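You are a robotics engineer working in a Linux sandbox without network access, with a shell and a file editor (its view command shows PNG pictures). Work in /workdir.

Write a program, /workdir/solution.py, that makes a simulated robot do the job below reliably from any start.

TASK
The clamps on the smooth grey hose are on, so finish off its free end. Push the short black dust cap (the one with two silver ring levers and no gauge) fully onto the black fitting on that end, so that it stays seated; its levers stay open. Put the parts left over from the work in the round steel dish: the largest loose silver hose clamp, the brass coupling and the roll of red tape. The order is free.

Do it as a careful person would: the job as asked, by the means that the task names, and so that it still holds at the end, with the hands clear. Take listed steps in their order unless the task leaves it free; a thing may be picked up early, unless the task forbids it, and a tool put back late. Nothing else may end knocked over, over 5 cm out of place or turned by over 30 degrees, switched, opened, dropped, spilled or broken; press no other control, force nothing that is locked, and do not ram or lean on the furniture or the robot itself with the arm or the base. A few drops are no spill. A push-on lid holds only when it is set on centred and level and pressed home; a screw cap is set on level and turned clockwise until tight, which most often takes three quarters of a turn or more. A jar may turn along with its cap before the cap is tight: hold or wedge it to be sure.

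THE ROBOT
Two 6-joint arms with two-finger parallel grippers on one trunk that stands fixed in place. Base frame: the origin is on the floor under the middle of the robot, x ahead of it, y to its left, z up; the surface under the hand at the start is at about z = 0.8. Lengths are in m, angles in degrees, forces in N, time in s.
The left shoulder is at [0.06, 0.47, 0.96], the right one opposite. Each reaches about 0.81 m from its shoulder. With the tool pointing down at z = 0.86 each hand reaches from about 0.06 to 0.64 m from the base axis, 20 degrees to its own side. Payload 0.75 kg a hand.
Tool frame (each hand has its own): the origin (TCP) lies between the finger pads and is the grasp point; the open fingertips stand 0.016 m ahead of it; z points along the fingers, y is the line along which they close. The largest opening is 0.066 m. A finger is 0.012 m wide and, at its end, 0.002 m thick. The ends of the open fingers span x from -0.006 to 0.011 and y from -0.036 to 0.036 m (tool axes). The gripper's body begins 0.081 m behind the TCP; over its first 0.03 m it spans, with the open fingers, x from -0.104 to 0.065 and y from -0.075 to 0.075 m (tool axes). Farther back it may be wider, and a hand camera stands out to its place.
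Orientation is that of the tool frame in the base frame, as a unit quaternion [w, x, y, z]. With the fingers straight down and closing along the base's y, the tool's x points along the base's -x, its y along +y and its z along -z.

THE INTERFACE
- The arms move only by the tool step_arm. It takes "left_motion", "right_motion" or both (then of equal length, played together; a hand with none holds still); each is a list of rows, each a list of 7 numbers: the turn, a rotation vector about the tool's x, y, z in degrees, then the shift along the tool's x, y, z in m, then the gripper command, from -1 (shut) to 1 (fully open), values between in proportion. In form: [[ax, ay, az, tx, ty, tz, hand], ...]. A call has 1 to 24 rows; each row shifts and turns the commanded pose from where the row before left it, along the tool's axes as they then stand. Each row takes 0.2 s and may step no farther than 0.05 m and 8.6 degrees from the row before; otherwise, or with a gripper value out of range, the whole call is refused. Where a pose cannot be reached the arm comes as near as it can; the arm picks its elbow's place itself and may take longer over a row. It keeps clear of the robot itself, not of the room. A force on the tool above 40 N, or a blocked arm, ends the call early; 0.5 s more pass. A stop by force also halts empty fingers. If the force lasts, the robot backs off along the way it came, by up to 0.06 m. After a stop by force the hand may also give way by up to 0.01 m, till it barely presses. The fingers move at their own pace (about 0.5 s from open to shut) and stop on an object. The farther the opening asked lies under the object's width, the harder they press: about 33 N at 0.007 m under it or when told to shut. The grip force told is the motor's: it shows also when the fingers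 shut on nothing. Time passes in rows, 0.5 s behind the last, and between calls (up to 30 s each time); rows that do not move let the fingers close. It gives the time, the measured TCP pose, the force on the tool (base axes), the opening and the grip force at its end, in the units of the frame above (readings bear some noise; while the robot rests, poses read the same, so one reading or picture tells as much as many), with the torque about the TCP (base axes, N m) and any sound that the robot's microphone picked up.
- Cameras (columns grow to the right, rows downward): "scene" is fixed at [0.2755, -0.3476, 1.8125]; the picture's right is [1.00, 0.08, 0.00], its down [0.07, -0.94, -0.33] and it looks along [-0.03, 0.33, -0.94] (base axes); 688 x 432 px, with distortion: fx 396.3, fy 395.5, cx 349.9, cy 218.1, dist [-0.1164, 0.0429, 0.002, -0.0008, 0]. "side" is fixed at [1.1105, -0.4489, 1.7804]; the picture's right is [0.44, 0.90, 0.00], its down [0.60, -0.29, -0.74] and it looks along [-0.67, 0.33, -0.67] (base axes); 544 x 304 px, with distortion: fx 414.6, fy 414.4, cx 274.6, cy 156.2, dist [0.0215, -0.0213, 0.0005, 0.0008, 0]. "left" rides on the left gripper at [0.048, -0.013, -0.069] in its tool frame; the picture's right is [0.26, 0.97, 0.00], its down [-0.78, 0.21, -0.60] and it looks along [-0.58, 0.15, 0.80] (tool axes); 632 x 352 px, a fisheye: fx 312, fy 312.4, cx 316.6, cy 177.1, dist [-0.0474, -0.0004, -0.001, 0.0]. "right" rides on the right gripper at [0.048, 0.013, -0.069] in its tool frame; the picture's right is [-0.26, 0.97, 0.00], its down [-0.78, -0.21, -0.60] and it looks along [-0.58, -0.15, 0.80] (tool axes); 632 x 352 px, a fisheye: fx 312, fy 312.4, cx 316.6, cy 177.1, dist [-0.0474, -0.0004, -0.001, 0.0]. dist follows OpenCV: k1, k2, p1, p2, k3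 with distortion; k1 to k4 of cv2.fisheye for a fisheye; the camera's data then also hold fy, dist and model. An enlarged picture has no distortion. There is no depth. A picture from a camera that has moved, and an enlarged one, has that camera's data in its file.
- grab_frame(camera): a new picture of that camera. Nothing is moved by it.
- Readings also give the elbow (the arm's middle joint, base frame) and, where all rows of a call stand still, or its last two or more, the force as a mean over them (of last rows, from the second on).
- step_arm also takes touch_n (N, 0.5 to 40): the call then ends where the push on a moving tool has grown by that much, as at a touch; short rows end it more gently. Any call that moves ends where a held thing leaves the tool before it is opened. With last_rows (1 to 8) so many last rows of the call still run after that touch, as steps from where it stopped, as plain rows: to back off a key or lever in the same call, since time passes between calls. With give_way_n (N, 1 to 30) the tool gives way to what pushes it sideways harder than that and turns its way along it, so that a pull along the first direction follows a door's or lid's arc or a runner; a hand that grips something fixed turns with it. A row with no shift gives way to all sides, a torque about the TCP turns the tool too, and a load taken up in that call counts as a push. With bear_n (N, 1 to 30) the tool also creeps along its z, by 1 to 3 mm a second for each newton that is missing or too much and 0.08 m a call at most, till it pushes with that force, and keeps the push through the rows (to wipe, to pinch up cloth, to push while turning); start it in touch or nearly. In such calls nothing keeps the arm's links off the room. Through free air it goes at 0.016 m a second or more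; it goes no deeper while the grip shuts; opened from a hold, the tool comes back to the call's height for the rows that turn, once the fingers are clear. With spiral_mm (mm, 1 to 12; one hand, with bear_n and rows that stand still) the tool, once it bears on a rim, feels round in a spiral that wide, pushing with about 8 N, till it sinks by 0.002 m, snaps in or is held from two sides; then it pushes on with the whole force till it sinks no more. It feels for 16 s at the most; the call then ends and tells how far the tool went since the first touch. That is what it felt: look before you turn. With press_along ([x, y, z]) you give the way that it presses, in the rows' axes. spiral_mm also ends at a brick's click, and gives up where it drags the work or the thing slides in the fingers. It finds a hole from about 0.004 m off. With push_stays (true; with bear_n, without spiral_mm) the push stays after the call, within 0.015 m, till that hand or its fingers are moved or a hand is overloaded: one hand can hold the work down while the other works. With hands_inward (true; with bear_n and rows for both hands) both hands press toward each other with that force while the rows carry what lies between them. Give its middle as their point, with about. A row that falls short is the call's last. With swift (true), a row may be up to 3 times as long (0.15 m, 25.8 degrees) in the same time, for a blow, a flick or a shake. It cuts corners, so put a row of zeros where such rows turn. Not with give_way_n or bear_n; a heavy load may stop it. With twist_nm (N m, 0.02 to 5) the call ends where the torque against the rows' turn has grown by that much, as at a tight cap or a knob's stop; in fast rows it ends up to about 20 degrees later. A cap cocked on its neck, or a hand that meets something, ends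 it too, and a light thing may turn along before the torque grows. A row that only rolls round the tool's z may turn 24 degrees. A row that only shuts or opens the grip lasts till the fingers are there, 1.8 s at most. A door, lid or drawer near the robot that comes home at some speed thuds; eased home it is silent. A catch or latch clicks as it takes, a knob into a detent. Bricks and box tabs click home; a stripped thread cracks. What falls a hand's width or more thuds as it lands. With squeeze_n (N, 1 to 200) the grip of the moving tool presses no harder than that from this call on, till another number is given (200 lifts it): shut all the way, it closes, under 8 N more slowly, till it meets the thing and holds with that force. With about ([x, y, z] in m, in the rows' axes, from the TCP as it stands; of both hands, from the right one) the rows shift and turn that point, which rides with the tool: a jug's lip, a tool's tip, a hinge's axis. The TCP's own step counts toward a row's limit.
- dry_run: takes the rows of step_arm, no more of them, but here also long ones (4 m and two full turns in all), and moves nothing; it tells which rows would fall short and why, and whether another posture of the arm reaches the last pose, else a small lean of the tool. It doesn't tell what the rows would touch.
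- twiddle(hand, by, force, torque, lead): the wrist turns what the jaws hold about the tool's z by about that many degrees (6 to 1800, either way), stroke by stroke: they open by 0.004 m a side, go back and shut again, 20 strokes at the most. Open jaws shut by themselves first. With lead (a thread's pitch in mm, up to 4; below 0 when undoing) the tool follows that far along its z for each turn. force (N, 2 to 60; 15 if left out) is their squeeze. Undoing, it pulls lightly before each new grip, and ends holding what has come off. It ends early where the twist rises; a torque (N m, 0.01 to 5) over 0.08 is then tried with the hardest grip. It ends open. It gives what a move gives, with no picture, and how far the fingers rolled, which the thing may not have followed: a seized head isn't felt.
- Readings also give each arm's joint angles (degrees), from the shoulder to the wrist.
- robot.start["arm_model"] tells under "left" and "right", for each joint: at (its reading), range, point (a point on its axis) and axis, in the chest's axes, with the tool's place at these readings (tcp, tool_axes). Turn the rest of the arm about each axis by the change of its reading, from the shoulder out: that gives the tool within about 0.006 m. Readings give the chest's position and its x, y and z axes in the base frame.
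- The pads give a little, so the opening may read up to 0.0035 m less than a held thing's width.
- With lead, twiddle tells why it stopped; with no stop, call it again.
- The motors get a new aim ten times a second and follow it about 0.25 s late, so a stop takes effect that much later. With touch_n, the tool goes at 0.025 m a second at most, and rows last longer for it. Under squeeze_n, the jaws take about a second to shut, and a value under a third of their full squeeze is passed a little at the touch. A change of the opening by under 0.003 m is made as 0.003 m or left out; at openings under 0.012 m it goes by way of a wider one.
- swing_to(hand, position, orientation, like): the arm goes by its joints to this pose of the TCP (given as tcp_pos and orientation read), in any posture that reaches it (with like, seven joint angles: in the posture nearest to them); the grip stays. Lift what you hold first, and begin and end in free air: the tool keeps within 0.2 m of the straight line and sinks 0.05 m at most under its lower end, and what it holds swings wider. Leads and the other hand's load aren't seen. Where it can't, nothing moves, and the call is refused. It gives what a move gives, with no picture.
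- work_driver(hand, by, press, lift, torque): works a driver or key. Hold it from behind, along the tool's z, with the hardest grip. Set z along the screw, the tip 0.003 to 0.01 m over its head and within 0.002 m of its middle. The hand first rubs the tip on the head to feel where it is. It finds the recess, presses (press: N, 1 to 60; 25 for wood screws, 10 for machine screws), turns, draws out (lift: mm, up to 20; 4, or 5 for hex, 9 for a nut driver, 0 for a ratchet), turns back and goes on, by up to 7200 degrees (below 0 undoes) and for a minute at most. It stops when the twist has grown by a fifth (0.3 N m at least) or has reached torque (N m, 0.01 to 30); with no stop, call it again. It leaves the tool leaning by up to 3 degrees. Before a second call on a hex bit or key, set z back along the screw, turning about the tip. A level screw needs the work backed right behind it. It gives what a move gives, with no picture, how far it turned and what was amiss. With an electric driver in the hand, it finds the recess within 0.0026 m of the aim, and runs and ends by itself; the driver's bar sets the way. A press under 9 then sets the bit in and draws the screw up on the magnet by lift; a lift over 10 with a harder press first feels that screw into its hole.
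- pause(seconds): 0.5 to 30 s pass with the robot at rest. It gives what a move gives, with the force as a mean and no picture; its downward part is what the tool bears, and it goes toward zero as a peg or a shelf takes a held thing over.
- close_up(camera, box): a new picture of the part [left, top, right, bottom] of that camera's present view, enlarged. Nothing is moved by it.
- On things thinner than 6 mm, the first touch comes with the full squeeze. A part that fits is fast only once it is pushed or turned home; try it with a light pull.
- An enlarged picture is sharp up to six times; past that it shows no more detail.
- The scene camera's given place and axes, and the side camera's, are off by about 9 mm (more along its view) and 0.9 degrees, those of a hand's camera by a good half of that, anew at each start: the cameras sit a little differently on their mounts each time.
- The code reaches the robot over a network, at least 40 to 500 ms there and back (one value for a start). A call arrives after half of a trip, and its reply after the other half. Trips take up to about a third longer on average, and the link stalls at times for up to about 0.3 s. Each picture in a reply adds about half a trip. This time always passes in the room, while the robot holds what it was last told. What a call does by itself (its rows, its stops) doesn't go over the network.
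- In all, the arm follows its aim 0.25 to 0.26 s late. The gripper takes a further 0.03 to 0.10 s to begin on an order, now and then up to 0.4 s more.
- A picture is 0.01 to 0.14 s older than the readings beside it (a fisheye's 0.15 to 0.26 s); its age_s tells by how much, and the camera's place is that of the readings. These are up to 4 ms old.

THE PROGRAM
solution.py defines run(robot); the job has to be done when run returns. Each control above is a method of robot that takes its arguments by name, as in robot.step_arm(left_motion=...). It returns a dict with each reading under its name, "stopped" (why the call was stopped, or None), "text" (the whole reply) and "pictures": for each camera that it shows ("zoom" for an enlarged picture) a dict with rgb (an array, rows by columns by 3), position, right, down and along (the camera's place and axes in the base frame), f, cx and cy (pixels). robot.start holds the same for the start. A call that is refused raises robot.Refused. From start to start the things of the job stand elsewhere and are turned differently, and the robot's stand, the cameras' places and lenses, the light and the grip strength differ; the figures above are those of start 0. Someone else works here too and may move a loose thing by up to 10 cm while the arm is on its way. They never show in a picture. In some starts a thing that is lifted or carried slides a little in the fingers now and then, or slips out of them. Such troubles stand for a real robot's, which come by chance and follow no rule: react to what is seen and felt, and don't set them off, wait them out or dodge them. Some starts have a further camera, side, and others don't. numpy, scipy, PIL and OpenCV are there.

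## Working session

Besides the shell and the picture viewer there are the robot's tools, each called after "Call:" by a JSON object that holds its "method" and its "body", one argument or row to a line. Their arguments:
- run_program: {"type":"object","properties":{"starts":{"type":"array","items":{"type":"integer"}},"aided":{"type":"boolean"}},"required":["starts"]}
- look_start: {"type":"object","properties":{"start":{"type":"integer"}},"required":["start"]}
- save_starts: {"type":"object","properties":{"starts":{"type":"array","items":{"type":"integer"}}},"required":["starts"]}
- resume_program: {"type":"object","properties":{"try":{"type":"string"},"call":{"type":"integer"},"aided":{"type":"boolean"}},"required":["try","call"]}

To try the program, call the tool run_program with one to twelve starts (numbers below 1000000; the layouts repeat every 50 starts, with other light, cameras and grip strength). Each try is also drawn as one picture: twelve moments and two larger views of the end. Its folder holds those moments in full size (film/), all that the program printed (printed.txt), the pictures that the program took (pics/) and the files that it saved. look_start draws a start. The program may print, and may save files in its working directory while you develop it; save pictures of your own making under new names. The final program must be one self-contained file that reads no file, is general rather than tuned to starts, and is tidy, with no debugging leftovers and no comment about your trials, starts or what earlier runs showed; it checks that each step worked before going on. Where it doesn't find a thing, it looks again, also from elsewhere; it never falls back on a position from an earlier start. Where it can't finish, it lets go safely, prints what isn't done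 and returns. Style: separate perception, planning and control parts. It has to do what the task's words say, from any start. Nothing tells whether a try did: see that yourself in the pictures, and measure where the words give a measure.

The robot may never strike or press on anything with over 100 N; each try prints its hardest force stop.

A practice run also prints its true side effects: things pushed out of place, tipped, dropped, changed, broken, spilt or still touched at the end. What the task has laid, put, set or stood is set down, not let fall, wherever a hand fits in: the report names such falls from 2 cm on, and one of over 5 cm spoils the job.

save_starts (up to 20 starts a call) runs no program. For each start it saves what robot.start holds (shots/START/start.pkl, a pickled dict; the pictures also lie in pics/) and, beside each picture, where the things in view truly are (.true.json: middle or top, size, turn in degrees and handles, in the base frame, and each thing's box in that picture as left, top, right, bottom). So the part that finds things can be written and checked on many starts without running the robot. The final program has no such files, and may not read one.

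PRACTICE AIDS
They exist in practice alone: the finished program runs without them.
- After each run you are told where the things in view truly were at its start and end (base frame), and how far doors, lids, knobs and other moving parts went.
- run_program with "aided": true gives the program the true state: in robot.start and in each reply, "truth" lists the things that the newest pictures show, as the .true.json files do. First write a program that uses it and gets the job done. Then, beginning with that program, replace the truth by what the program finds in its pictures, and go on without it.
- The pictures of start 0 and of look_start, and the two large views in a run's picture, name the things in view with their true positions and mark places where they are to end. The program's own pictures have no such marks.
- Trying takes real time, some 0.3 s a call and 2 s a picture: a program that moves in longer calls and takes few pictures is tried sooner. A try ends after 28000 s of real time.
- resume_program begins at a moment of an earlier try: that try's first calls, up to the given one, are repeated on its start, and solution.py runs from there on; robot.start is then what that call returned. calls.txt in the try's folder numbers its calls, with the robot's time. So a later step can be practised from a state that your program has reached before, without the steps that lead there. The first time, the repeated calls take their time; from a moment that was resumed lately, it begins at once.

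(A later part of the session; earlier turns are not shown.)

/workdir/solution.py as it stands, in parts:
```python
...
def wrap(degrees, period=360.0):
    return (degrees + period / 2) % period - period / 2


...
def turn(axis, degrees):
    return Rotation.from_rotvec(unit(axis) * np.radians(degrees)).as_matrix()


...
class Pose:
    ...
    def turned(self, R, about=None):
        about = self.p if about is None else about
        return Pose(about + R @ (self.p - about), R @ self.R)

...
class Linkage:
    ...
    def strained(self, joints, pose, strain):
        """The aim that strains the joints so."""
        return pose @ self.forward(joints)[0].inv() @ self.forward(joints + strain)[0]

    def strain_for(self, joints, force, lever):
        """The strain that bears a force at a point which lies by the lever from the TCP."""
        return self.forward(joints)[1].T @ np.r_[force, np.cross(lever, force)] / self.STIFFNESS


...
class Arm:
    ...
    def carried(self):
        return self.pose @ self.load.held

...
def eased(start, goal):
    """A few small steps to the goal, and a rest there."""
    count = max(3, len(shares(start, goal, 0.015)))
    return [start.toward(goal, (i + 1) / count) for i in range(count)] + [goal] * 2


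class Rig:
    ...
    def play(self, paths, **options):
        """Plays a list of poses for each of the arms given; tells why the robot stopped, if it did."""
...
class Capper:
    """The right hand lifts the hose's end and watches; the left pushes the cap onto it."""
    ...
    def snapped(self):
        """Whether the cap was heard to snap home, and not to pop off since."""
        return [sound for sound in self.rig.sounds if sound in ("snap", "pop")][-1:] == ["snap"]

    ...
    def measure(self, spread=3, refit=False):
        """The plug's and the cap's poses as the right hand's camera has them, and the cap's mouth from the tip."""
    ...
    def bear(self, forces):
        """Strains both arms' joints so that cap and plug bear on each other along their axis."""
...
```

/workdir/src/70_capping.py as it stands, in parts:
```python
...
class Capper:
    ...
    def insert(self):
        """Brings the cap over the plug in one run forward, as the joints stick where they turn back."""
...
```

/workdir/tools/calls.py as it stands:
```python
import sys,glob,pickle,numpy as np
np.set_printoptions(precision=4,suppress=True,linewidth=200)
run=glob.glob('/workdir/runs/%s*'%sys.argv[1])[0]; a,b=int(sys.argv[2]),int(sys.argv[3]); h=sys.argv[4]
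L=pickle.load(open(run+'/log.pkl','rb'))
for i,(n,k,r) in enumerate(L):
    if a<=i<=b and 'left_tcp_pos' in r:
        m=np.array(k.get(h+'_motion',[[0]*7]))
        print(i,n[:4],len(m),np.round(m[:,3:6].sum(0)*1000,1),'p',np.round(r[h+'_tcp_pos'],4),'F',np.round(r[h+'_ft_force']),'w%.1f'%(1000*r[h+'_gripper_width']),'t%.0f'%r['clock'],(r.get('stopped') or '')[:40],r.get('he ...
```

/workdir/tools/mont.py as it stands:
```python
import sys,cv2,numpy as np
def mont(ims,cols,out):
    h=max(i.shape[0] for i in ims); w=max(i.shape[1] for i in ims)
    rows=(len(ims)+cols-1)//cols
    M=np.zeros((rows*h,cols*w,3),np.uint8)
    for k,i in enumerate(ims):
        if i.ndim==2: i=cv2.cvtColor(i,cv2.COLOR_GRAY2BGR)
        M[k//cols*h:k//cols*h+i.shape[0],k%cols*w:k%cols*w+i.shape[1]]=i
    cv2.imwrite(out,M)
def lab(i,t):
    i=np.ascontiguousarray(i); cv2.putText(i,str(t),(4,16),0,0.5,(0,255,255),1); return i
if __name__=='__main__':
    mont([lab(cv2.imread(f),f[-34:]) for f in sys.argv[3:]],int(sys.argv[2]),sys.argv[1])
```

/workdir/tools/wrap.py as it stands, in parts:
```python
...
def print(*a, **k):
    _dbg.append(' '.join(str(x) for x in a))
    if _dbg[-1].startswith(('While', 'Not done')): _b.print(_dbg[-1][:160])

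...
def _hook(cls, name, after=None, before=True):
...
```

View /workdir/v/a.png

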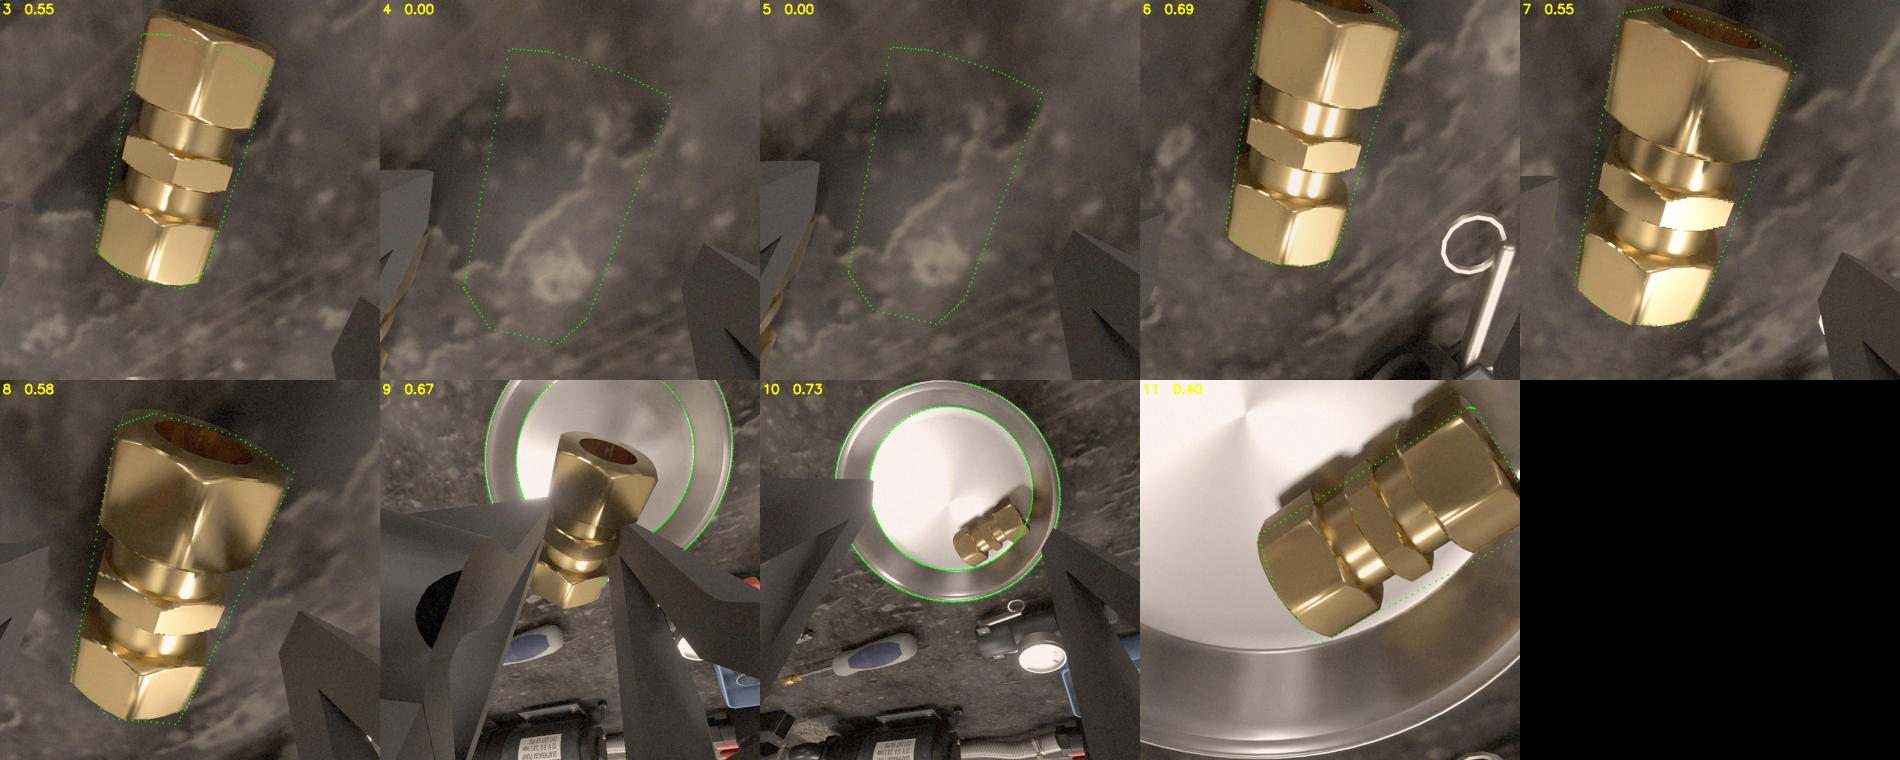

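```bash
cd /workdir && grep -n "draw_hose\|insert\|bear:\|measure:" runs/024_start25/dbg.txt | awk -F: '{ $1=""; print }' | sed 's/  */ /g' | grep -v "mouth \[ *[1-4][0-9]\.\|mouth \[ *[5-9]\." | cut -c1-190 | head -90
```

```text
 [217] draw_hose 
 [230] draw_hose R p[ 0.51 -0.194 0.87 ] off[-12. 22. 20.] w22.3 q[ 25. 42. 64. 17. 77. -101.] s0.542(0.488 -0.157 0.875 y120 p21) held[-42.9 -1.1 7.3]
 [230] insert 
 [246] measure mouth [ 2.9 -0.2 0.6] axis [0.2 0.6] L p[ 0.475 -0.133 0.891] off[-2. -2. -2.] w36.4 q[ 52. 54. 63. -54. -14. -42.] s0.546
 [248] measure mouth [-0.5 0.3 0.1] axis [0.1 0.5] L p[ 0.476 -0.136 0.89 ] off[-1. -2. -2.] w36.4 q[ 53. 55. 62. -55. -14. -41.] s0.548
 [251] measure mouth [-4.6 -0.2 -0.1] axis [0.4 0.3] L p[ 0.478 -0.14 0.888] off[-1. -2. -2.] w36.4 q[ 53. 56. 59. -59. -13. -37.] s0.553
 [253] measure mouth [-12.1 -0.4 1.6] axis [ 0.9 -4.4] L p[ 0.482 -0.146 0.886] off[-2. -2. -1.] w36.4 q[ 53. 58. 56. -64. -12. -32.] s0.560
 [256] measure mouth [-16.6 -0.3 1.7] axis [ 0.9 -4.7] L p[ 0.483 -0.15 0.884] off[-2. -2. -1.] w36.4 q[ 53. 59. 54. -68. -12. -28.] s0.564
 [258] measure mouth [-18.7 -1.7 2.7] axis [ 0.5 -5.5] L p[ 0.484 -0.153 0.882] off[-2. -2. 0.] w36.4 q[ 53. 60. 52. -72. -12. -24.] s0.568
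 [259] bear f=8/8 L[-5. 12. 7.] R[ 2. -20. -9.] R p[ 0.511 -0.196 0.869] off[-18. 38. 20.] w22.3 q[ 25. 42. 65. 16. 76. -101.] s0.541
 [260] bear f=14/14 L[-3. 12. 8.] R[ 19. -15. -5.] R p[ 0.509 -0.192 0.871] off[-24. 44. 20.] w22.3 q[ 26. 42. 64. 16. 76. -100.] s0.542
 [261] bear f=19/19 L[-6. 17. 10.] R[ -2. -33. -13.] R p[ 0.509 -0.192 0.871] off[-32. 57. 24.] w22.3 q[ 26. 42. 64. 16. 77. -100.] s0.543
 [262] bear f=23/19 L[-2. 14. 10.] R[ 2. -32. -12.] R p[ 0.509 -0.192 0.872] off[-32. 59. 24.] w22.3 q[ 26. 42. 64. 16. 77. -100.] s0.543
 [263] bear f=26/21 L[-6. 20. 12.] R[ 8. -30. -12.] R p[ 0.509 -0.192 0.872] off[-35. 61. 26.] w22.3 q[ 26. 42. 64. 16. 77. -100.] s0.543
 [264] bear f=29/23 L[-4. 18. 12.] R[ 7. -33. -12.] R p[ 0.509 -0.192 0.872] off[-38. 66. 27.] w22.3 q[ 26. 42. 64. 16. 77. -100.] s0.543
 [265] bear f=32/24 L[2. 0. 1.] R[ 7. -3. -0.] R p[ 0.515 -0.203 0.872] off[0. 0. 0.] w22.5 q[ 25. 42. 64. 15. 77. -99.] s0.543
 [266] bear f=35/27 L[ 1. -2. -0.] R[ 1. -6. -0.] R p[ 0.513 -0.205 0.87 ] off[0. 0. 0.] w22.5 q[ 25. 42. 64. 14. 77. -99.] s0.542
 [267] bear f=39/31 L[ 2. -4. -2.] R[ 2. -7. -1.] R p[ 0.511 -0.206 0.868] off[0. 0. 0.] w22.3 q[ 25. 42. 64. 14. 78. -99.] s0.542
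 [268] bear f=44/36 L[ 4. -6. 0.] R[-2. -7. -3.] R p[ 0.51 -0.212 0.863] off[0. 0. 0.] w22.1 q[ 25. 42. 66. 13. 77. -100.] s0.539
 [269] bear f=49/41 L[ 2. -6. -3.] R[-1. -9. -0.] R p[ 0.507 -0.211 0.859] off[0. 0. 0.] w22.1 q[ 26. 42. 66. 12. 77. -100.] s0.537
 [270] bear f=0/0 L[ 3. -4. -7.] R[ 8. -12. -6.] R p[ 0.504 -0.203 0.862] off[-6. 16. 13.] w22.1 q[ 26. 42. 66. 13. 77. -100.] s0.539
 [275] insert 
 [291] measure mouth [4.5 1. 0.4] axis [-0.1 -3.8] L p[ 0.478 -0.133 0.885] off[-1. -2. -7.] w36.4 q[ 52. 56. 64. -36. -21. -60.] s0.543
 [293] measure mouth [-0.4 -0.2 -0.1] axis [ 0.7 -4.1] L p[ 0.481 -0.137 0.884] off[-1. -2. -7.] w36.4 q[ 52. 57. 62. -38. -20. -58.] s0.548
 [296] measure mouth [-5.3 0.4 0.2] axis [ 0.6 -4. ] L p[ 0.483 -0.142 0.883] off[-1. -2. -7.] w36.4 q[ 52. 58. 59. -39. -19. -57.] s0.553
 [298] measure mouth [-10.8 0.3 0.1] axis [ 0.1 -4. ] L p[ 0.485 -0.147 0.882] off[-1. -2. -6.] w36.4 q[ 52. 60. 57. -42. -18. -54.] s0.559
 [301] measure mouth [-14. 0.3 -0.9] axis [ 0.8 -3.7] L p[ 0.487 -0.151 0.88 ] off[-1. -3. -6.] w36.4 q[ 52. 61. 54. -44. -17. -52.] s0.563
 [303] measure mouth [-11.9 -0.4 -3.6] axis [ 0.6 -3.6] L p[ 0.491 -0.157 0.879] off[-2. -3. -6.] w36.4 q[ 52. 63. 51. -48. -16. -47.] s0.570
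 [308] insert 
 [324] measure mouth [ 1.8 0.6 -0.6] axis [0.5 0.3] L p[ 0.478 -0.135 0.877] off[-2. -1. -7.] w36.4 q[ 52. 58. 63. -38. -23. -59.] s0.546
 [326] measure mouth [ 0.1 0.1 -0.3] axis [0.6 0.4] L p[ 0.48 -0.136 0.877] off[-1. -2. -7.] w36.4 q[ 52. 58. 62. -38. -22. -58.] s0.548
 [329] measure mouth [-5.2 0.4 0.2] axis [0.9 0.1] L p[ 0.482 -0.141 0.877] off[-1. -2. -7.] w36.4 q[ 52. 59. 59. -40. -21. -56.] s0.553
 [331] measure mouth [-9.9 0.2 -0.1] axis [1.7 0. ] L p[ 0.484 -0.146 0.875] off[-1. -2. -7.] w36.4 q[ 52. 61. 57. -42. -20. -54.] s0.559
 [334] measure mouth [-14.9 0.5 0.5] axis [ 0.7 -4.9] L p[ 0.486 -0.151 0.874] off[-1. -2. -7.] w36.4 q[ 52. 62. 54. -44. -19. -52.] s0.564
 [336] measure mouth [-16.4 0.5 1.3] axis [ 1.3 -6.3] L p[ 0.489 -0.157 0.872] off[-1. -2. -6.] w36.4 q[ 52. 64. 51. -48. -18. -48.] s0.570
 [337] bear f=8/8 L[ 10. -10. -7.] R[ 6. -14. -8.] R p[ 0.512 -0.198 0.865] off[-7. 19. 17.] w22.5 q[ 25. 42. 65. 16. 76. -101.] s0.541
 [338] bear f=14/14 L[ 3. 3. -2.] R[ 12. -20. -9.] R p[ 0.512 -0.197 0.864] off[-17. 34. 19.] w22.3 q[ 25. 42. 65. 16. 76. -101.] s0.541
 [339] bear f=19/19 L[-1. 8. 0.] R[ 6. -26. -10.] R p[ 0.511 -0.197 0.865] off[-22. 44. 20.] w22.3 q[ 26. 42. 65. 16. 76. -101.] s0.542
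 [340] bear f=23/23 L[-0. 11. 1.] R[ 4. -33. -12.] R p[ 0.51 -0.198 0.865] off[-27. 51. 23.] w22.3 q[ 26. 42. 64. 16. 77. -101.] s0.542
 [341] bear f=26/23 L[-5. 18. 4.] R[ 16. -27. -8.] R p[ 0.509 -0.199 0.866] off[-27. 52. 22.] w22.3 q[ 26. 42. 64. 16. 77. -101.] s0.542
 [342] bear f=29/26 L[-2. 14. 2.] R[ 7. -34. -12.] R p[ 0.508 -0.199 0.866] off[-31. 57. 23.] w22.3 q[ 26. 42. 64. 15. 78. -102.] s0.542
 [343] bear f=32/27 L[ 6. 6. -2.] R[ 18. -29. -10.] R p[ 0.507 -0.2 0.866] off[-32. 58. 23.] w22.3 q[ 25. 42. 64. 15. 78. -102.] s0.542
 [344] bear f=35/27 L[-2. 15. 2.] R[ 21. -29. -11.] R p[ 0.506 -0.201 0.866] off[-32. 59. 23.] w22.3 q[ 25. 42. 64. 15. 78. -102.] s0.542
 [345] bear f=39/28 L[5. 8. 0.] R[ 25. -27. -10.] R p[ 0.505 -0.201 0.866] off[-33. 59. 24.] w22.3 q[ 25. 42. 64. 15. 79. -102.] s0.542
 [346] bear f=44/28 L[ 2. -4. 0.] R[-2. -7. -2.] R p[ 0.509 -0.214 0.865] off[0. 0. 0.] w22.3 q[ 24. 42. 65. 14. 79. -101.] s0.541
 [347] bear f=49/33 L[ 0. -0. 2.] R[ -8. -11. -2.] R p[ 0.509 -0.218 0.864] off[0. 0. 0.] w22.3 q[ 24. 42. 65. 13. 79. -101.] s0.541
 [348] bear f=0/0 L[ 2. -3. -4.] R[ -2. -10. -10.] R p[ 0.51 -0.218 0.864] off[-1. 9. 13.] w22.1 q[ 24. 42. 65. 13. 79. -101.] s0.541
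 [354] insert 
 [371] measure mouth [ 2.1 0.1 -0.6] axis [-2.3 0.9] L p[ 0.474 -0.135 0.876] off[-1. -1. -7.] w36.4 q[ 53. 57. 64. -28. -22. -69.] s0.542
 [373] measure mouth [-0.1 0.7 -0.4] axis [-1.9 1.1] L p[ 0.475 -0.138 0.876] off[-1. -2. -7.] w36.4 q[ 53. 57. 64. -28. -21. -69.] s0.544
 [376] measure mouth [-4.8 0.6 -0. ] axis [-1.9 0.7] L p[ 0.477 -0.142 0.876] off[-0. -1. -7.] w36.4 q[ 53. 58. 61. -29. -20. -67.] s0.549
 [378] measure mouth [-11.7 0.3 -0.6] axis [-2.1 0.4] L p[ 0.48 -0.148 0.873] off[-1. -1. -6.] w36.4 q[ 53. 60. 58. -31. -19. -65.] s0.556
 [381] measure mouth [-16.4 1.4 3.2] axis [-1.2 -0.9] L p[ 0.482 -0.151 0.873] off[-2. -2. -6.] w36.4 q[ 53. 61. 56. -32. -18. -64.] s0.559
 [383] measure mouth [-21.6 1. 2.7] axis [-1. -0.5] L p[ 0.485 -0.156 0.872] off[-2. -1. -6.] w36.4 q[ 53. 62. 54. -34. -17. -62.] s0.565
 [384] bear f=8/8 L[ 2. -0. -4.] R[ 9. -13. -9.] R p[ 0.508 -0.196 0.865] off[-12. 27. 18.] w22.3 q[ 25. 42. 66. 17. 76. -102.] s0.539
 [385] bear f=14/14 L[-1. 8. 0.] R[ 11. -20. -11.] R p[ 0.508 -0.196 0.864] off[-19. 39. 20.] w22.3 q[ 25. 42. 66. 17. 76. -102.] s0.539
 [386] bear f=19/19 L[ 1. 8. -0.] R[ 28. -18. -7.] R p[ 0.507 -0.196 0.865] off[-26. 48. 22.] w22.3 q[ 25. 42. 65. 17. 76. -103.] s0.540
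 [387] bear f=23/20 L[-6. 17. 3.] R[ 23. -24. -11.] R p[ 0.507 -0.196 0.865] off[-28. 51. 23.] w22.3 q[ 25. 42. 65. 17. 76. -103.] s0.540
 [388] bear f=26/22 L[ 3. 4. -0.] R[ 15. -28. -11.] R p[ 0.506 -0.196 0.865] off[-29. 54. 23.] w22.3 q[ 25. 42. 65. 17. 77. -104.] s0.539
 [389] bear f=29/24 L[-0. 13. 1.] R[ 16. -30. -12.] R p[ 0.505 -0.197 0.865] off[-33. 57. 24.] w22.3 q[ 25. 42. 65. 17. 77. -104.] s0.539
 [390] bear f=32/25 L[-10. 30. 6.] R[ 23. -28. -10.] R p[ 0.505 -0.197 0.865] off[-34. 58. 24.] w22.3 q[ 25. 42. 65. 17. 77. -104.] s0.540
 [391] bear f=35/25 L[-4. 22. 4.] R[ 24. -27. -10.] R p[ 0.505 -0.198 0.866] off[-34. 60. 24.] w22.3 q[ 25. 42. 65. 17. 77. -104.] s0.540
 [392] bear f=39/26 L[-10. 31. 6.] R[ 25. -27. -10.] R p[ 0.504 -0.199 0.866] off[-34. 60. 24.] w22.3 q[ 25. 42. 65. 17. 78. -104.] s0.539
 [393] bear f=41/26 L[ 0. -3. -0.] R[ -6. -12. -2.] R p[ 0.509 -0.212 0.865] off[0. 0. 0.] w22.3 q[ 24. 42. 66. 16. 78. -103.] s0.539
 [394] bear f=46/31 L[ 3. -4. 0.] R[ 0. -8. -2.] R p[ 0.509 -0.216 0.864] off[0. 0. 0.] w22.1 q[ 24. 42. 66. 15. 78. -103.] s0.538
 [395] bear f=0/0 L[ 6. -11. -7.] R[ 2. -10. -8.] R p[ 0.508 -0.212 0.864] off[-2. 10. 14.] w22.1 q[ 24. 42. 66. 15. 78. -103.] s0.538
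 [432] draw_hose 
 [442] draw_hose R p[ 0.506 -0.199 0.866] off[-7. 12. 14.] w22.1 q[ 24. 41. 66. 18. 76. -103.] s0.537(0.483 -0.162 0.871 y121 p19) held[-43. -0.2 9.6]
 [442] insert 
 [458] measure mouth [ 3.2 1.3 -0.1] axis [-2. 0.8] L p[ 0.468 -0.139 0.886] off[ 1. -0. -8.] w36.4 q[ 54. 55. 64. -37. -15. -64.] s0.544
 [460] measure mouth [1.9 1.4 0.7] axis [-1.9 0.6] L p[ 0.469 -0.141 0.886] off[ 3. 1. -8.] w36.4 q[ 54. 55. 63. -38. -15. -63.] s0.545
 [462] measure mouth [ 0.8 1.1 -0.3] axis [-1.9 0.8] L p[ 0.469 -0.141 0.885] off[ 3. 1. -7.] w36.4 q[ 54. 55. 62. -39. -14. -63.] s0.546
 [464] measure mouth [-1.5 0.3 0.4] axis [-1.7 0.8] L p[ 0.472 -0.143 0.886] off[ 3. 2. -8.] w36.4 q[ 54. 56. 61. -41. -14. -61.] s0.549
 [467] measure mouth [-4.5 -0.7 -0.3] axis [-1.8 1.2] L p[ 0.474 -0.145 0.884] off[ 2. 1. -8.] w36.4 q[ 54. 57. 60. -42. -14. -59.] s0.552
 [469] measure mouth [-9.6 -0.7 -0.6] axis [-1.7 1.3] L p[ 0.476 -0.15 0.883] off[ 2. -0. -8.] w36.4 q[ 54. 58. 58. -45. -13. -57.] s0.557
 [472] measure mouth [-17.4 -1.7 0.1] axis [-1.8 3. ] L p[ 0.48 -0.156 0.881] off[ 1. 0. -8.] w36.4 q[ 54. 60. 54. -50. -12. -52.] s0.564
 [474] measure mouth [-18.4 -2. -0.2] axis [-1.5 2.2] L p[ 0.481 -0.158 0.88 ] off[ 1. 0. -8.] w36.4 q[ 54. 61. 52. -52. -11. -49.] s0.567
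 [475] bear f=8/8 L[ 3. -6. -6.] R[ 6. -18. -11.] R p[ 0.507 -0.202 0.866] off[-13. 28. 18.] w22.1 q[ 25. 41. 66. 17. 76. -102.] s0.537
 [476] bear f=14/14 L[0. 6. 0.] R[ 17. -16. -10.] R p[ 0.504 -0.196 0.867] off[-17. 33. 19.] w22.1 q[ 26. 41. 66. 17. 76. -103.] s0.538
 [477] bear f=0/0 L[ 0. -2. -3.] R[ -2. -14. -11.] R p[ 0.505 -0.195 0.868] off[-5. 14. 14.] w22.1 q[ 26. 41. 66. 16. 76. -102.] s0.538
```

```bash
cd /workdir && grep -B1 "measure:" runs/024_start25/dbg.txt | grep -A1 "fit" | grep -B1 "\[\(253\|258\|303\|336\|383\|474\)\]" | cut -c1-150; cat > tools/fitsel.py <<'E'
import sys,glob,cv2
sys.path.insert(0,'/workdir/tools')
from mont import mont
run=glob.glob('/workdir/runs/%s*'%sys.argv[1])[0]; size=int(sys.argv[2])
ims=[cv2.imread(run+'/fit%03d.jpg'%int(n)) for n in sys.argv[3:]]; ims=[cv2.resize(im,None,fx=size/max(im.shape),fy=size/max(im.shape),interpolation=cv2.INTER_AREA) for im in ims]
ims=[cv2.copyMakeBorder(im,0,size-im.shape[0],0,size-im.shape[1],cv2.BORDER_CONSTANT) for im in ims]
mont(ims,max(1,min(len(ims),1900//size)),'/workdir/v/a.png')
E
```

```text
  fit55  score 0.32 moved [ 0.6 -0.7  2. ] [1.7 4.7 0.7] at [ 0.494 -0.167  0.873] yaw -60.5 pitch -25.8
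     [253] measure: mouth [-12.1  -0.4   1.6] axis [ 0.9 -4.4] L p[ 0.482 -0.146  0.886] off[-2. -2. -1.] w36.4 q[ 53.  58.  56. -64. -12. -32.] s0.56
--
  fit58  score 0.30 moved [0.7 0.8 2. ] [ 1.9 -0.   0.4] at [ 0.499 -0.175  0.871] yaw -60.0 pitch -26.4
     [258] measure: mouth [-18.7  -1.7   2.7] axis [ 0.5 -5.5] L p[ 0.484 -0.153  0.882] off[-2. -2.  0.] w36.4 q[ 53.  60.  52. -72. -12. -24.] s0.56
--
  fit74  score 0.31 moved [-2.4  0.7 -1.3] [ 1.  -0.9 -0.3] at [ 0.501 -0.172  0.864] yaw -61.3 pitch -19.5
     [303] measure: mouth [-11.9  -0.4  -3.6] axis [ 0.6 -3.6] L p[ 0.491 -0.157  0.879] off[-2. -3. -6.] w36.4 q[ 52.  63.  51. -48. -16. -47.] s0.57
--
  fit90  score 0.28 moved [ 0.1 -0.6  1.9] [ 1.3  0.6 -0.6] at [ 0.5   -0.178  0.861] yaw -62.2 pitch -21.3
     [336] measure: mouth [-16.4   0.5   1.3] axis [ 1.3 -6.3] L p[ 0.489 -0.157  0.872] off[-1. -2. -6.] w36.4 q[ 52.  64.  51. -48. -18. -48.] s0.57
--
  fit106  score 0.25 moved [-0.2 -0.3 -0.1] [-1.1 -0.5 -0.2] at [ 0.497 -0.179  0.862] yaw -59.3 pitch -16.5
     [383] measure: mouth [-21.6   1.    2.7] axis [-1.  -0.5] L p[ 0.485 -0.156  0.872] off[-2. -1. -6.] w36.4 q[ 53.  62.  54. -34. -17. -62.] s0.56
--
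  fit132  score 0.32 moved [ 0.1 -0.2 -0.1] [-0.1  0.1  0.1] at [ 0.495 -0.179  0.866] yaw -58.0 pitch -17.3
     [474] measure: mouth [-18.4  -2.   -0.2] axis [-1.5  2.2] L p[ 0.481 -0.158  0.88 ] off[ 1.  0. -8.] w36.4 q[ 54.  61.  52. -52. -11. -49.] s0.56
```

```bash
cd /workdir && python3 tools/fitsel.py 024_start25 630 53 58 74 90 106 132
```

```text
(no output)
```

View /workdir/v/a.png

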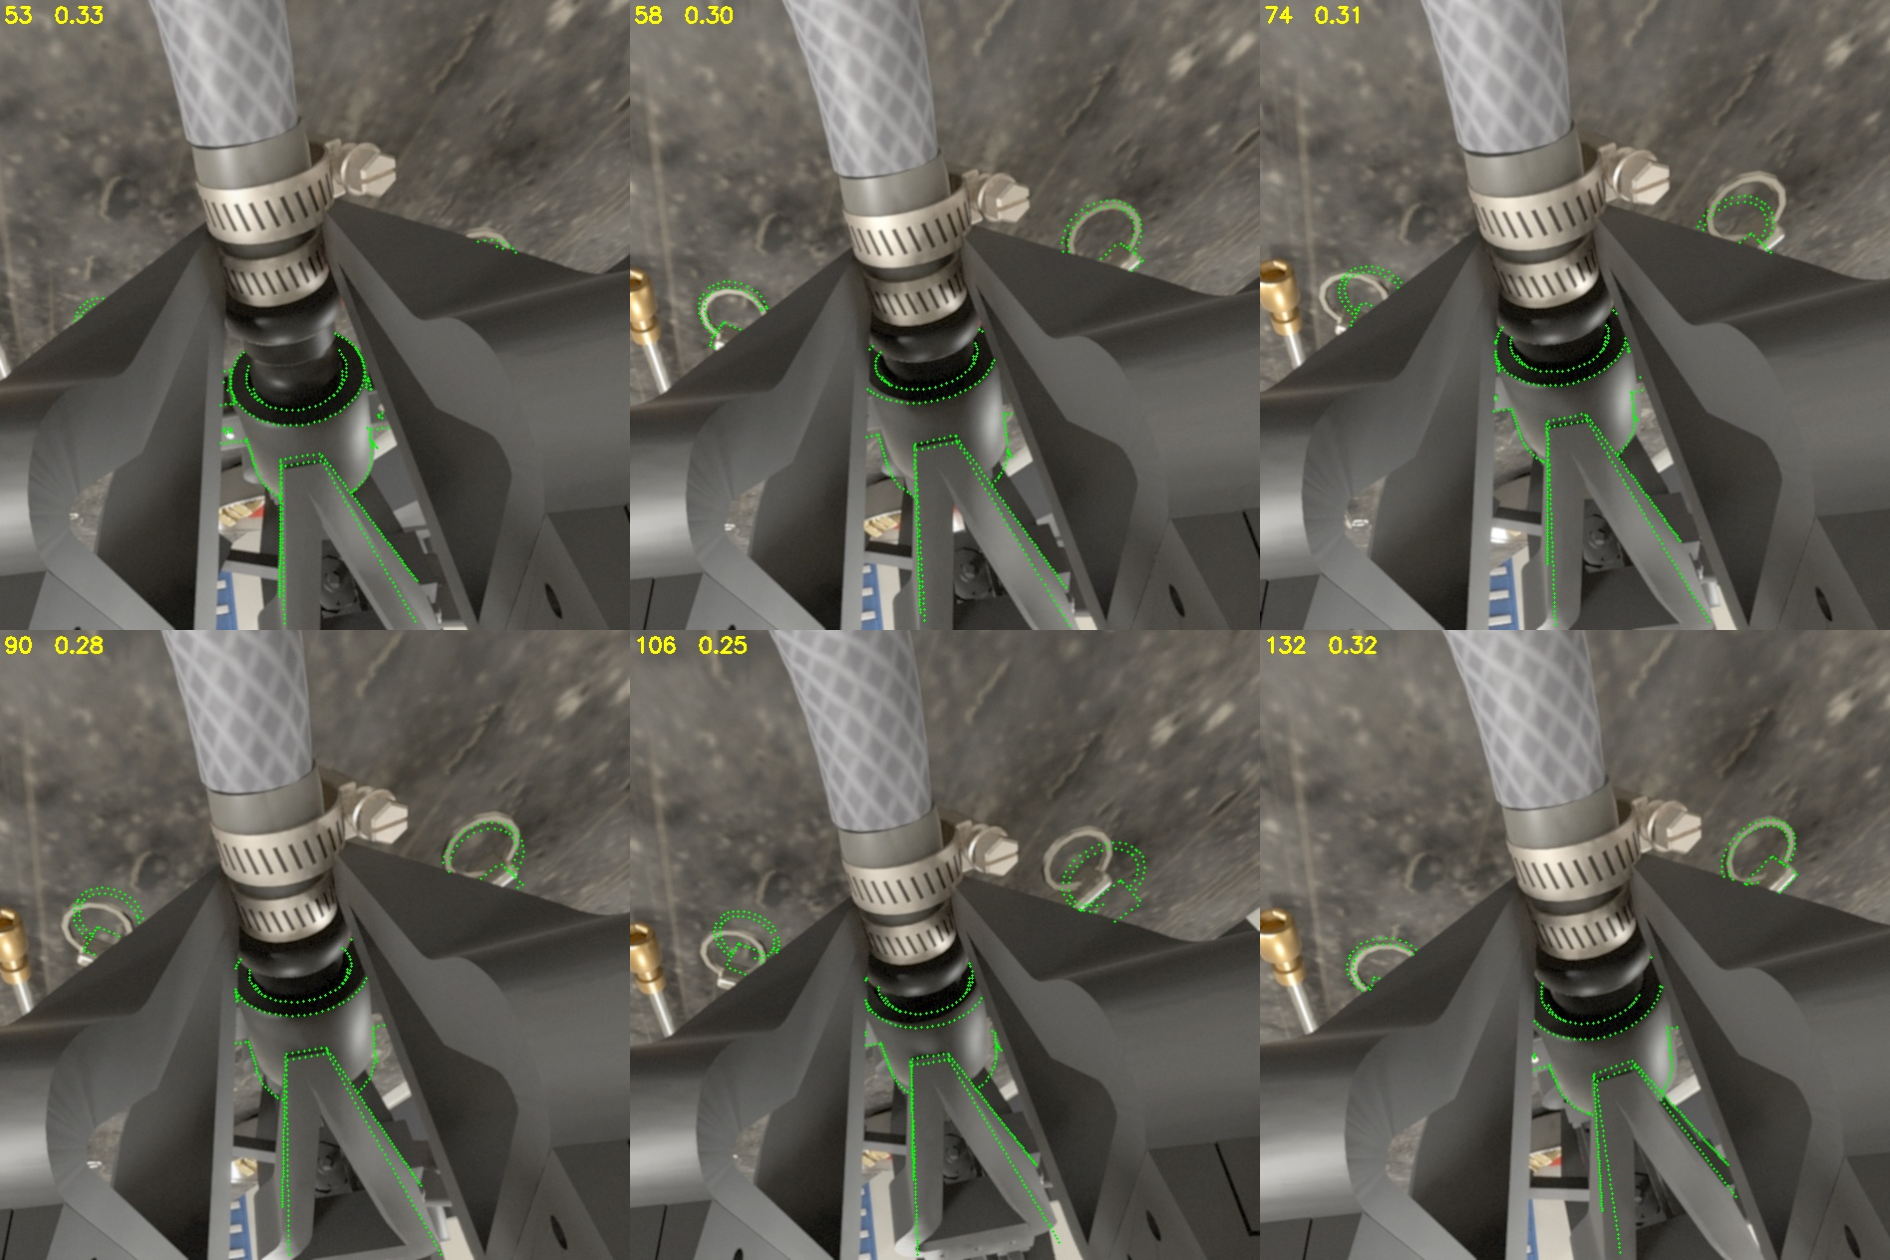

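```bash
cd /workdir && rm -rf exp/src024 && cp -r src exp/src024 && grep -n "bear:" runs/024_start34/dbg.txt | head -2 | cut -c1-60 && cat > exp/twist.py <<'E'


class Done(BaseException):
    pass

TW = 10
def _bear(self, forces, twist=0):
    paths = {}
    for arm, middle, share in ((self.left, (-0.85, 0.1), (1, 1, 1, 0.5, 0.5, 0.5)),
                               (self.right, (-1.4, -0.3), (1, 0.4, 0.7, 1, 1, 1))):
        part, strain = arm.carried(), self.slack[arm] * (1, 0, 0, 1, 0.3, 1)
        strain[1:3] = middle
        strain += arm.linkage.strain_for(arm.joints, forces[arm] * part.R[:, 0], part.p - arm.pose.p) * share
        paths[arm] = eased(arm.aim, arm.linkage.strained(arm.joints, arm.pose, strain))
    if twist:
        aim = paths[self.left][-1]
        cap = aim @ self.left.load.held
        paths[self.left] += [aim.turned(turn(cap.R[:, 0], twist * s), cap.p) for s in (0.5, 1, 1, 0.5, 0, -0.5, -1, -1, -0.5, 0, 0)]
    self.rig.play(paths)
Capper.bear = _bear
_old_press = Capper.press_home
def _press(self):
    rec = self.rig.robot
    if len(rec.log) < len(rec.old):
        return _old_press(self)
    forces = {self.left: 8.0, self.right: 8.0}
    self.bear(forces, TW)
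    for step in self.FORCE_STEPS[:7]:
        if not self.snapped():
            forces = {arm: force + np.clip(self.FORCE_LIMIT - arm.force, 0.5, step) for arm, force in forces.items()}
            self.bear(forces, TW)
    self.bear(dict.fromkeys(forces, 0.0), 0)
    self.measure(refit=True)
    _b.print('snapped', self.snapped(), list(forces.values()))
    raise Done()
Capper.press_home = _press
_run0 = run
def run(robot):
    try: _run0(robot)
    except Done: pass
E
cat > tools/expbuild.sh <<'E'
#!/bin/bash
# expbuild.sh SRCDIR EXTRA RUN CALL
cd /workdir
cat $1/[0-9]*.py $2 tools/wrap.py > solution.py
sed -i "s/^    _hook(Capper, 'bear', lambda s, r, f:/    _hook(Capper, 'bear', lambda s, r, f, *a:/" solution.py
echo "_REPLAY = ('$3', $4)" >> solution.py
python3 -m py_compile solution.py
E
chmod +x tools/expbuild.sh; tools/expbuild.sh exp/src024 exp/twist.py 024_start25 258; sed -n 256,260p runs/024_start25/calls.txt
```

```text
145:     [291] bear: f=8/8 L[ 2. -2. -3.] R[-17. -27.  -8.] 
146:     [292] bear: f=14/10 L[-0.  7. -1.] R[-18. -33.  -9.
256 350.1 s close_up
257 352.6 s step_arm
258 352.8 s close_up
259 355.7 s step_arm
260 357.3 s step_arm
```

Call:
{"method": "resume_program", "body": {
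  "try": "024_start25",
  "call": 258
}}

```text
start 25: the program ran to its end; ended at 413 s after 11 calls; force stops 2, the hardest at 40 N; side effects: adapter was pushed out of place; adapter is still touched; dust cap is still touched; picture: runs/025_start25/film.png
truly, at the start (base frame, m): wide hose clamp middle [0.458, 0.023, 0.805], turned 15.0 degrees; steel parts dish middle [0.367, 0.164, 0.821], turned -164.0 degrees; cam adapter middle [0.528, -0.331, 0.817], turned -132.0 degrees; brass coupling middle [0.333, -0.046, 0.814], turned -173.0 degrees; insulating tape middle [0.324, -0.122, 0.809], turned 98.0 degrees; dust cap second cam lever middle [0.391, -0.104, 0.818], turned to 125.0 degrees (shut 0.0, open 125.0); dust cap middle [0.419, -0.07, 0.818], turned 90.0 degrees; dust cap first cam lever middle [0.391, -0.036, 0.818], turned to 125.0 degrees (shut 0.0, open 125.0); wide clamp screw middle [0.475, 0.04, 0.805], turned to -0.0 degrees (shut 0.0, open 720.0); gauge coupler first cam lever middle [0.559, 0.191, 0.818], turned to 0.0 degrees (shut 0.0, open 125.0); test valve lever middle [0.566, 0.265, 0.845], turned to 0.0 degrees (shut 0.0, open 90.0); nut driver middle [0.578, -0.028, 0.816], turned 94.0 degrees; gauge coupler middle [0.582, 0.24, 0.827], turned -177.0 degrees; gauge coupler second cam lever middle [0.61, 0.193, 0.818], turned to 0.0 degrees (shut 0.0, open 125.0); rear clamp screw middle [0.534, -0.359, 0.827], turned to 0.0 degrees (shut 0.0, open 1980.0); pump outlet clamp screw middle [0.684, -0.206, 0.855], turned to 630.0 degrees (shut 0.0, open 720.0)
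truly, at the end (base frame, m): wide hose clamp middle [0.358, 0.13, 0.819], turned -79.0 degrees; steel parts dish middle [0.367, 0.163, 0.821], turned -165.0 degrees; cam adapter middle [0.501, -0.198, 0.859], turned -156.0 degrees; brass coupling middle [0.4, 0.166, 0.828], turned 83.0 degrees; insulating tape middle [0.353, 0.183, 0.829], turned 109.0 degrees; dust cap middle [0.49, -0.167, 0.875], turned -152.0 degrees; rear clamp screw middle [0.497, -0.228, 0.862], turned to 0.0 degrees (shut 0.0, open 1980.0); dust cap second cam lever middle [0.533, -0.174, 0.868], turned to 125.0 degrees (shut 0.0, open 125.0); dust cap first cam lever middle [0.472, -0.206, 0.865], turned to 125.0 degrees (shut 0.0, open 125.0); outlet hose middle [0.626, -0.268, 0.855]; pump outlet clamp screw middle [0.684, -0.206, 0.855], turned to 630.0 degrees (shut 0.0, open 720.0); nut driver middle [0.578, -0.028, 0.816], turned 94.0 degrees; timber offcut middle [0.691, -0.314, 0.818], turned 91.0 degrees; wide clamp screw middle [0.374, 0.112, 0.819], turned to 0.0 degrees (shut 0.0, open 720.0); pump wire middle [0.791, -0.332, 0.824]; gauge coupler first cam lever middle [0.559, 0.191, 0.818], turned to 0.0 degrees (shut 0.0, open 125.0)
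truly, parts that move: dust cap second cam lever turns from 0 (shut) to 125 (open) degrees: 125 at the start, 125 to 125 on the way, 125 at the end; dust cap first cam lever turns from 0 (shut) to 125 (open) degrees: 125 at the start, 125 to 125 on the way, 125 at the end; wide clamp screw turns from 0 (shut) to 720 (open) degrees: -0 at the start, -0 to -0 on the way, 0 at the end; gauge coupler first cam lever turns from 0 (shut) to 125 (open) degrees: 0 at the start, 0 to 0 on the way, 0 at the end; test valve lever turns from 0 (shut) to 90 (open) degrees: 0 at the start, 0 to 0 on the way, 0 at the end; gauge coupler second cam lever turns from 0 (shut) to 125 (open) degrees: 0 at the start, 0 to 0 on the way, 0 at the end; rear clamp screw turns from 0 (shut) to 1980 (open) degrees: 0 at the start, 0 to 0 on the way, 0 at the end; pump outlet clamp screw turns from 0 (shut) to 720 (open) degrees: 630 at the start, 630 to 630 on the way, 630 at the end
snapped False [np.float64(35.0), np.float64(28.389308010385)]
```

```bash
cd /workdir; grep "bear:\|measure:\|step_arm" runs/025_start25/dbg.txt | tail -14 | sed 's/  */ /g' | cut -c1-190; python3 tools/calls.py 025_start25 257 270 left; ls runs/025_start25 | tail -12 | tr '\n' ' '; ls runs/025_start25/film
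```

```text
 [256] measure: mouth [-16.6 -0.3 1.7] axis [ 0.9 -4.7] L p[ 0.483 -0.15 0.884] off[-2. -2. -1.] w36.4 q[ 53. 59. 54. -68. -12. -28.] s0.564
 [258] measure: mouth [-18.7 -1.7 2.7] axis [ 0.5 -5.5] L p[ 0.484 -0.153 0.882] off[-2. -2. 0.] w36.4 q[ 53. 60. 52. -72. -12. -24.] s0.568
 [259] bear: f=8/8 L[-4. 11. 6.] R[ 5. -15. -8.] R p[ 0.509 -0.192 0.87 ] off[-17. 34. 18.] w22.3 q[ 26. 42. 65. 16. 76. -101.] s0.542
 [260] bear: f=14/14 L[-2. 11. 6.] R[ 14. -21. -6.] R p[ 0.51 -0.192 0.87 ] off[-26. 49. 22.] w22.3 q[ 26. 42. 64. 16. 76. -100.] s0.542
 [261] bear: f=19/19 L[-2. 10. 8.] R[ 5. -29. -11.] R p[ 0.51 -0.193 0.872] off[-32. 58. 23.] w22.3 q[ 26. 42. 64. 16. 77. -100.] s0.543
 [262] bear: f=23/23 L[-1. 12. 9.] R[ 6. -32. -11.] R p[ 0.511 -0.194 0.873] off[-37. 65. 26.] w22.3 q[ 26. 42. 64. 16. 77. -100.] s0.543
 [263] bear: f=26/24 L[-1. 12. 9.] R[ 9. -35. -12.] R p[ 0.511 -0.195 0.873] off[-39. 68. 27.] w22.3 q[ 26. 42. 64. 16. 77. -100.] s0.543
 [264] bear: f=29/24 L[-0. 14. 9.] R[ 6. -36. -12.] R p[ 0.511 -0.196 0.873] off[-39. 69. 28.] w22.3 q[ 25. 42. 64. 16. 77. -100.] s0.543
 [265] step_arm stopped in row 4 (right hand): the force on the tool passed its limit at 40 N (the reading []
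 [265] bear: f=32/25 L[ 2. -3. 0.] R[ 0. -5. -2.] R p[ 0.516 -0.207 0.872] off[0. 0. 0.] w22.3 q[ 24. 41. 64. 15. 77. -99.] s0.543
 [266] step_arm stopped in row 8 (right hand): the force on the tool passed its limit at 40 N (the reading []
 [266] bear: f=35/28 L[-2. 3. 3.] R[-3. -7. -2.] R p[ 0.515 -0.207 0.87 ] off[0. 0. 0.] w22.5 q[ 25. 41. 64. 14. 77. -99.] s0.542
 [267] bear: f=0/0 L[ 2. -4. -6.] R[11. -8. -4.] R p[ 0.512 -0.201 0.871] off[-6. 17. 14.] w22.3 q[ 25. 41. 64. 15. 77. -99.] s0.542
 [269] measure: mouth [-20.6 -1.1 4.1] axis [-0.7 -7.7] L p[ 0.486 -0.16 0.882] off[-1. -2. 11.] w36.4 q[ 54. 62. 49. -71. -10. -28.] s0.573
257 step 5 [-0.1  0.4  4.4] p [ 0.4844 -0.1534  0.8824] F [-7. 15. 11.] w36.4 t353  
259 step 16 [-4.6  5.9 -0.9] p [ 0.4843 -0.154   0.8818] F [-4. 11.  6.] w36.4 t387  
260 step 16 [-4.3 -4.9  2.3] p [ 0.4847 -0.1545  0.8818] F [-2. 11.  6.] w36.4 t391  
261 step 16 [-2.9 -3.5  1.9] p [ 0.4855 -0.1555  0.8831] F [-2. 10.  8.] w36.4 t395  
262 step 16 [-2.1 -1.4  1.9] p [ 0.4858 -0.1564  0.8836] F [-1. 12.  9.] w36.4 t398  
263 step 16 [-2.1 -0.9  1.4] p [ 0.4861 -0.1584  0.8838] F [-1. 12.  9.] w36.4 t402  
264 step 16 [-2.5 -1.2  2.5] p [ 0.4863 -0.1591  0.8836] F [-0. 14.  9.] w36.4 t406  
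265 step 16 [-1.6 -2.5  1.4] p [ 0.4875 -0.1589  0.8845] F [ 2. -3.  0.] w36.4 t407 stopped in row 4 (right hand): the force 
266 step 16 [-23.5 -11.8   6.2] p [ 0.4864 -0.1595  0.8811] F [-2.  3.  3.] w36.4 t410 stopped in row 8 (right hand): the force 
267 step 5 [-0.9 12.  -2.1] p [ 0.4864 -0.1603  0.8824] F [ 2. -4. -6.] w36.4 t411  
fit053.jpg fit054.jpg fit055.jpg fit056.jpg fit057.jpg fit058.jpg fit059.jpg fit060.jpg log.pkl pics printed.txt solution.py 00_0s.png
01_32s.png
02_52s.png
03_75s.png
04_93s.png
05_121s.png
06_144s.png
07_183s.png
08_217s.png
09_274s.png
10_323s.png
11_413s.png
```

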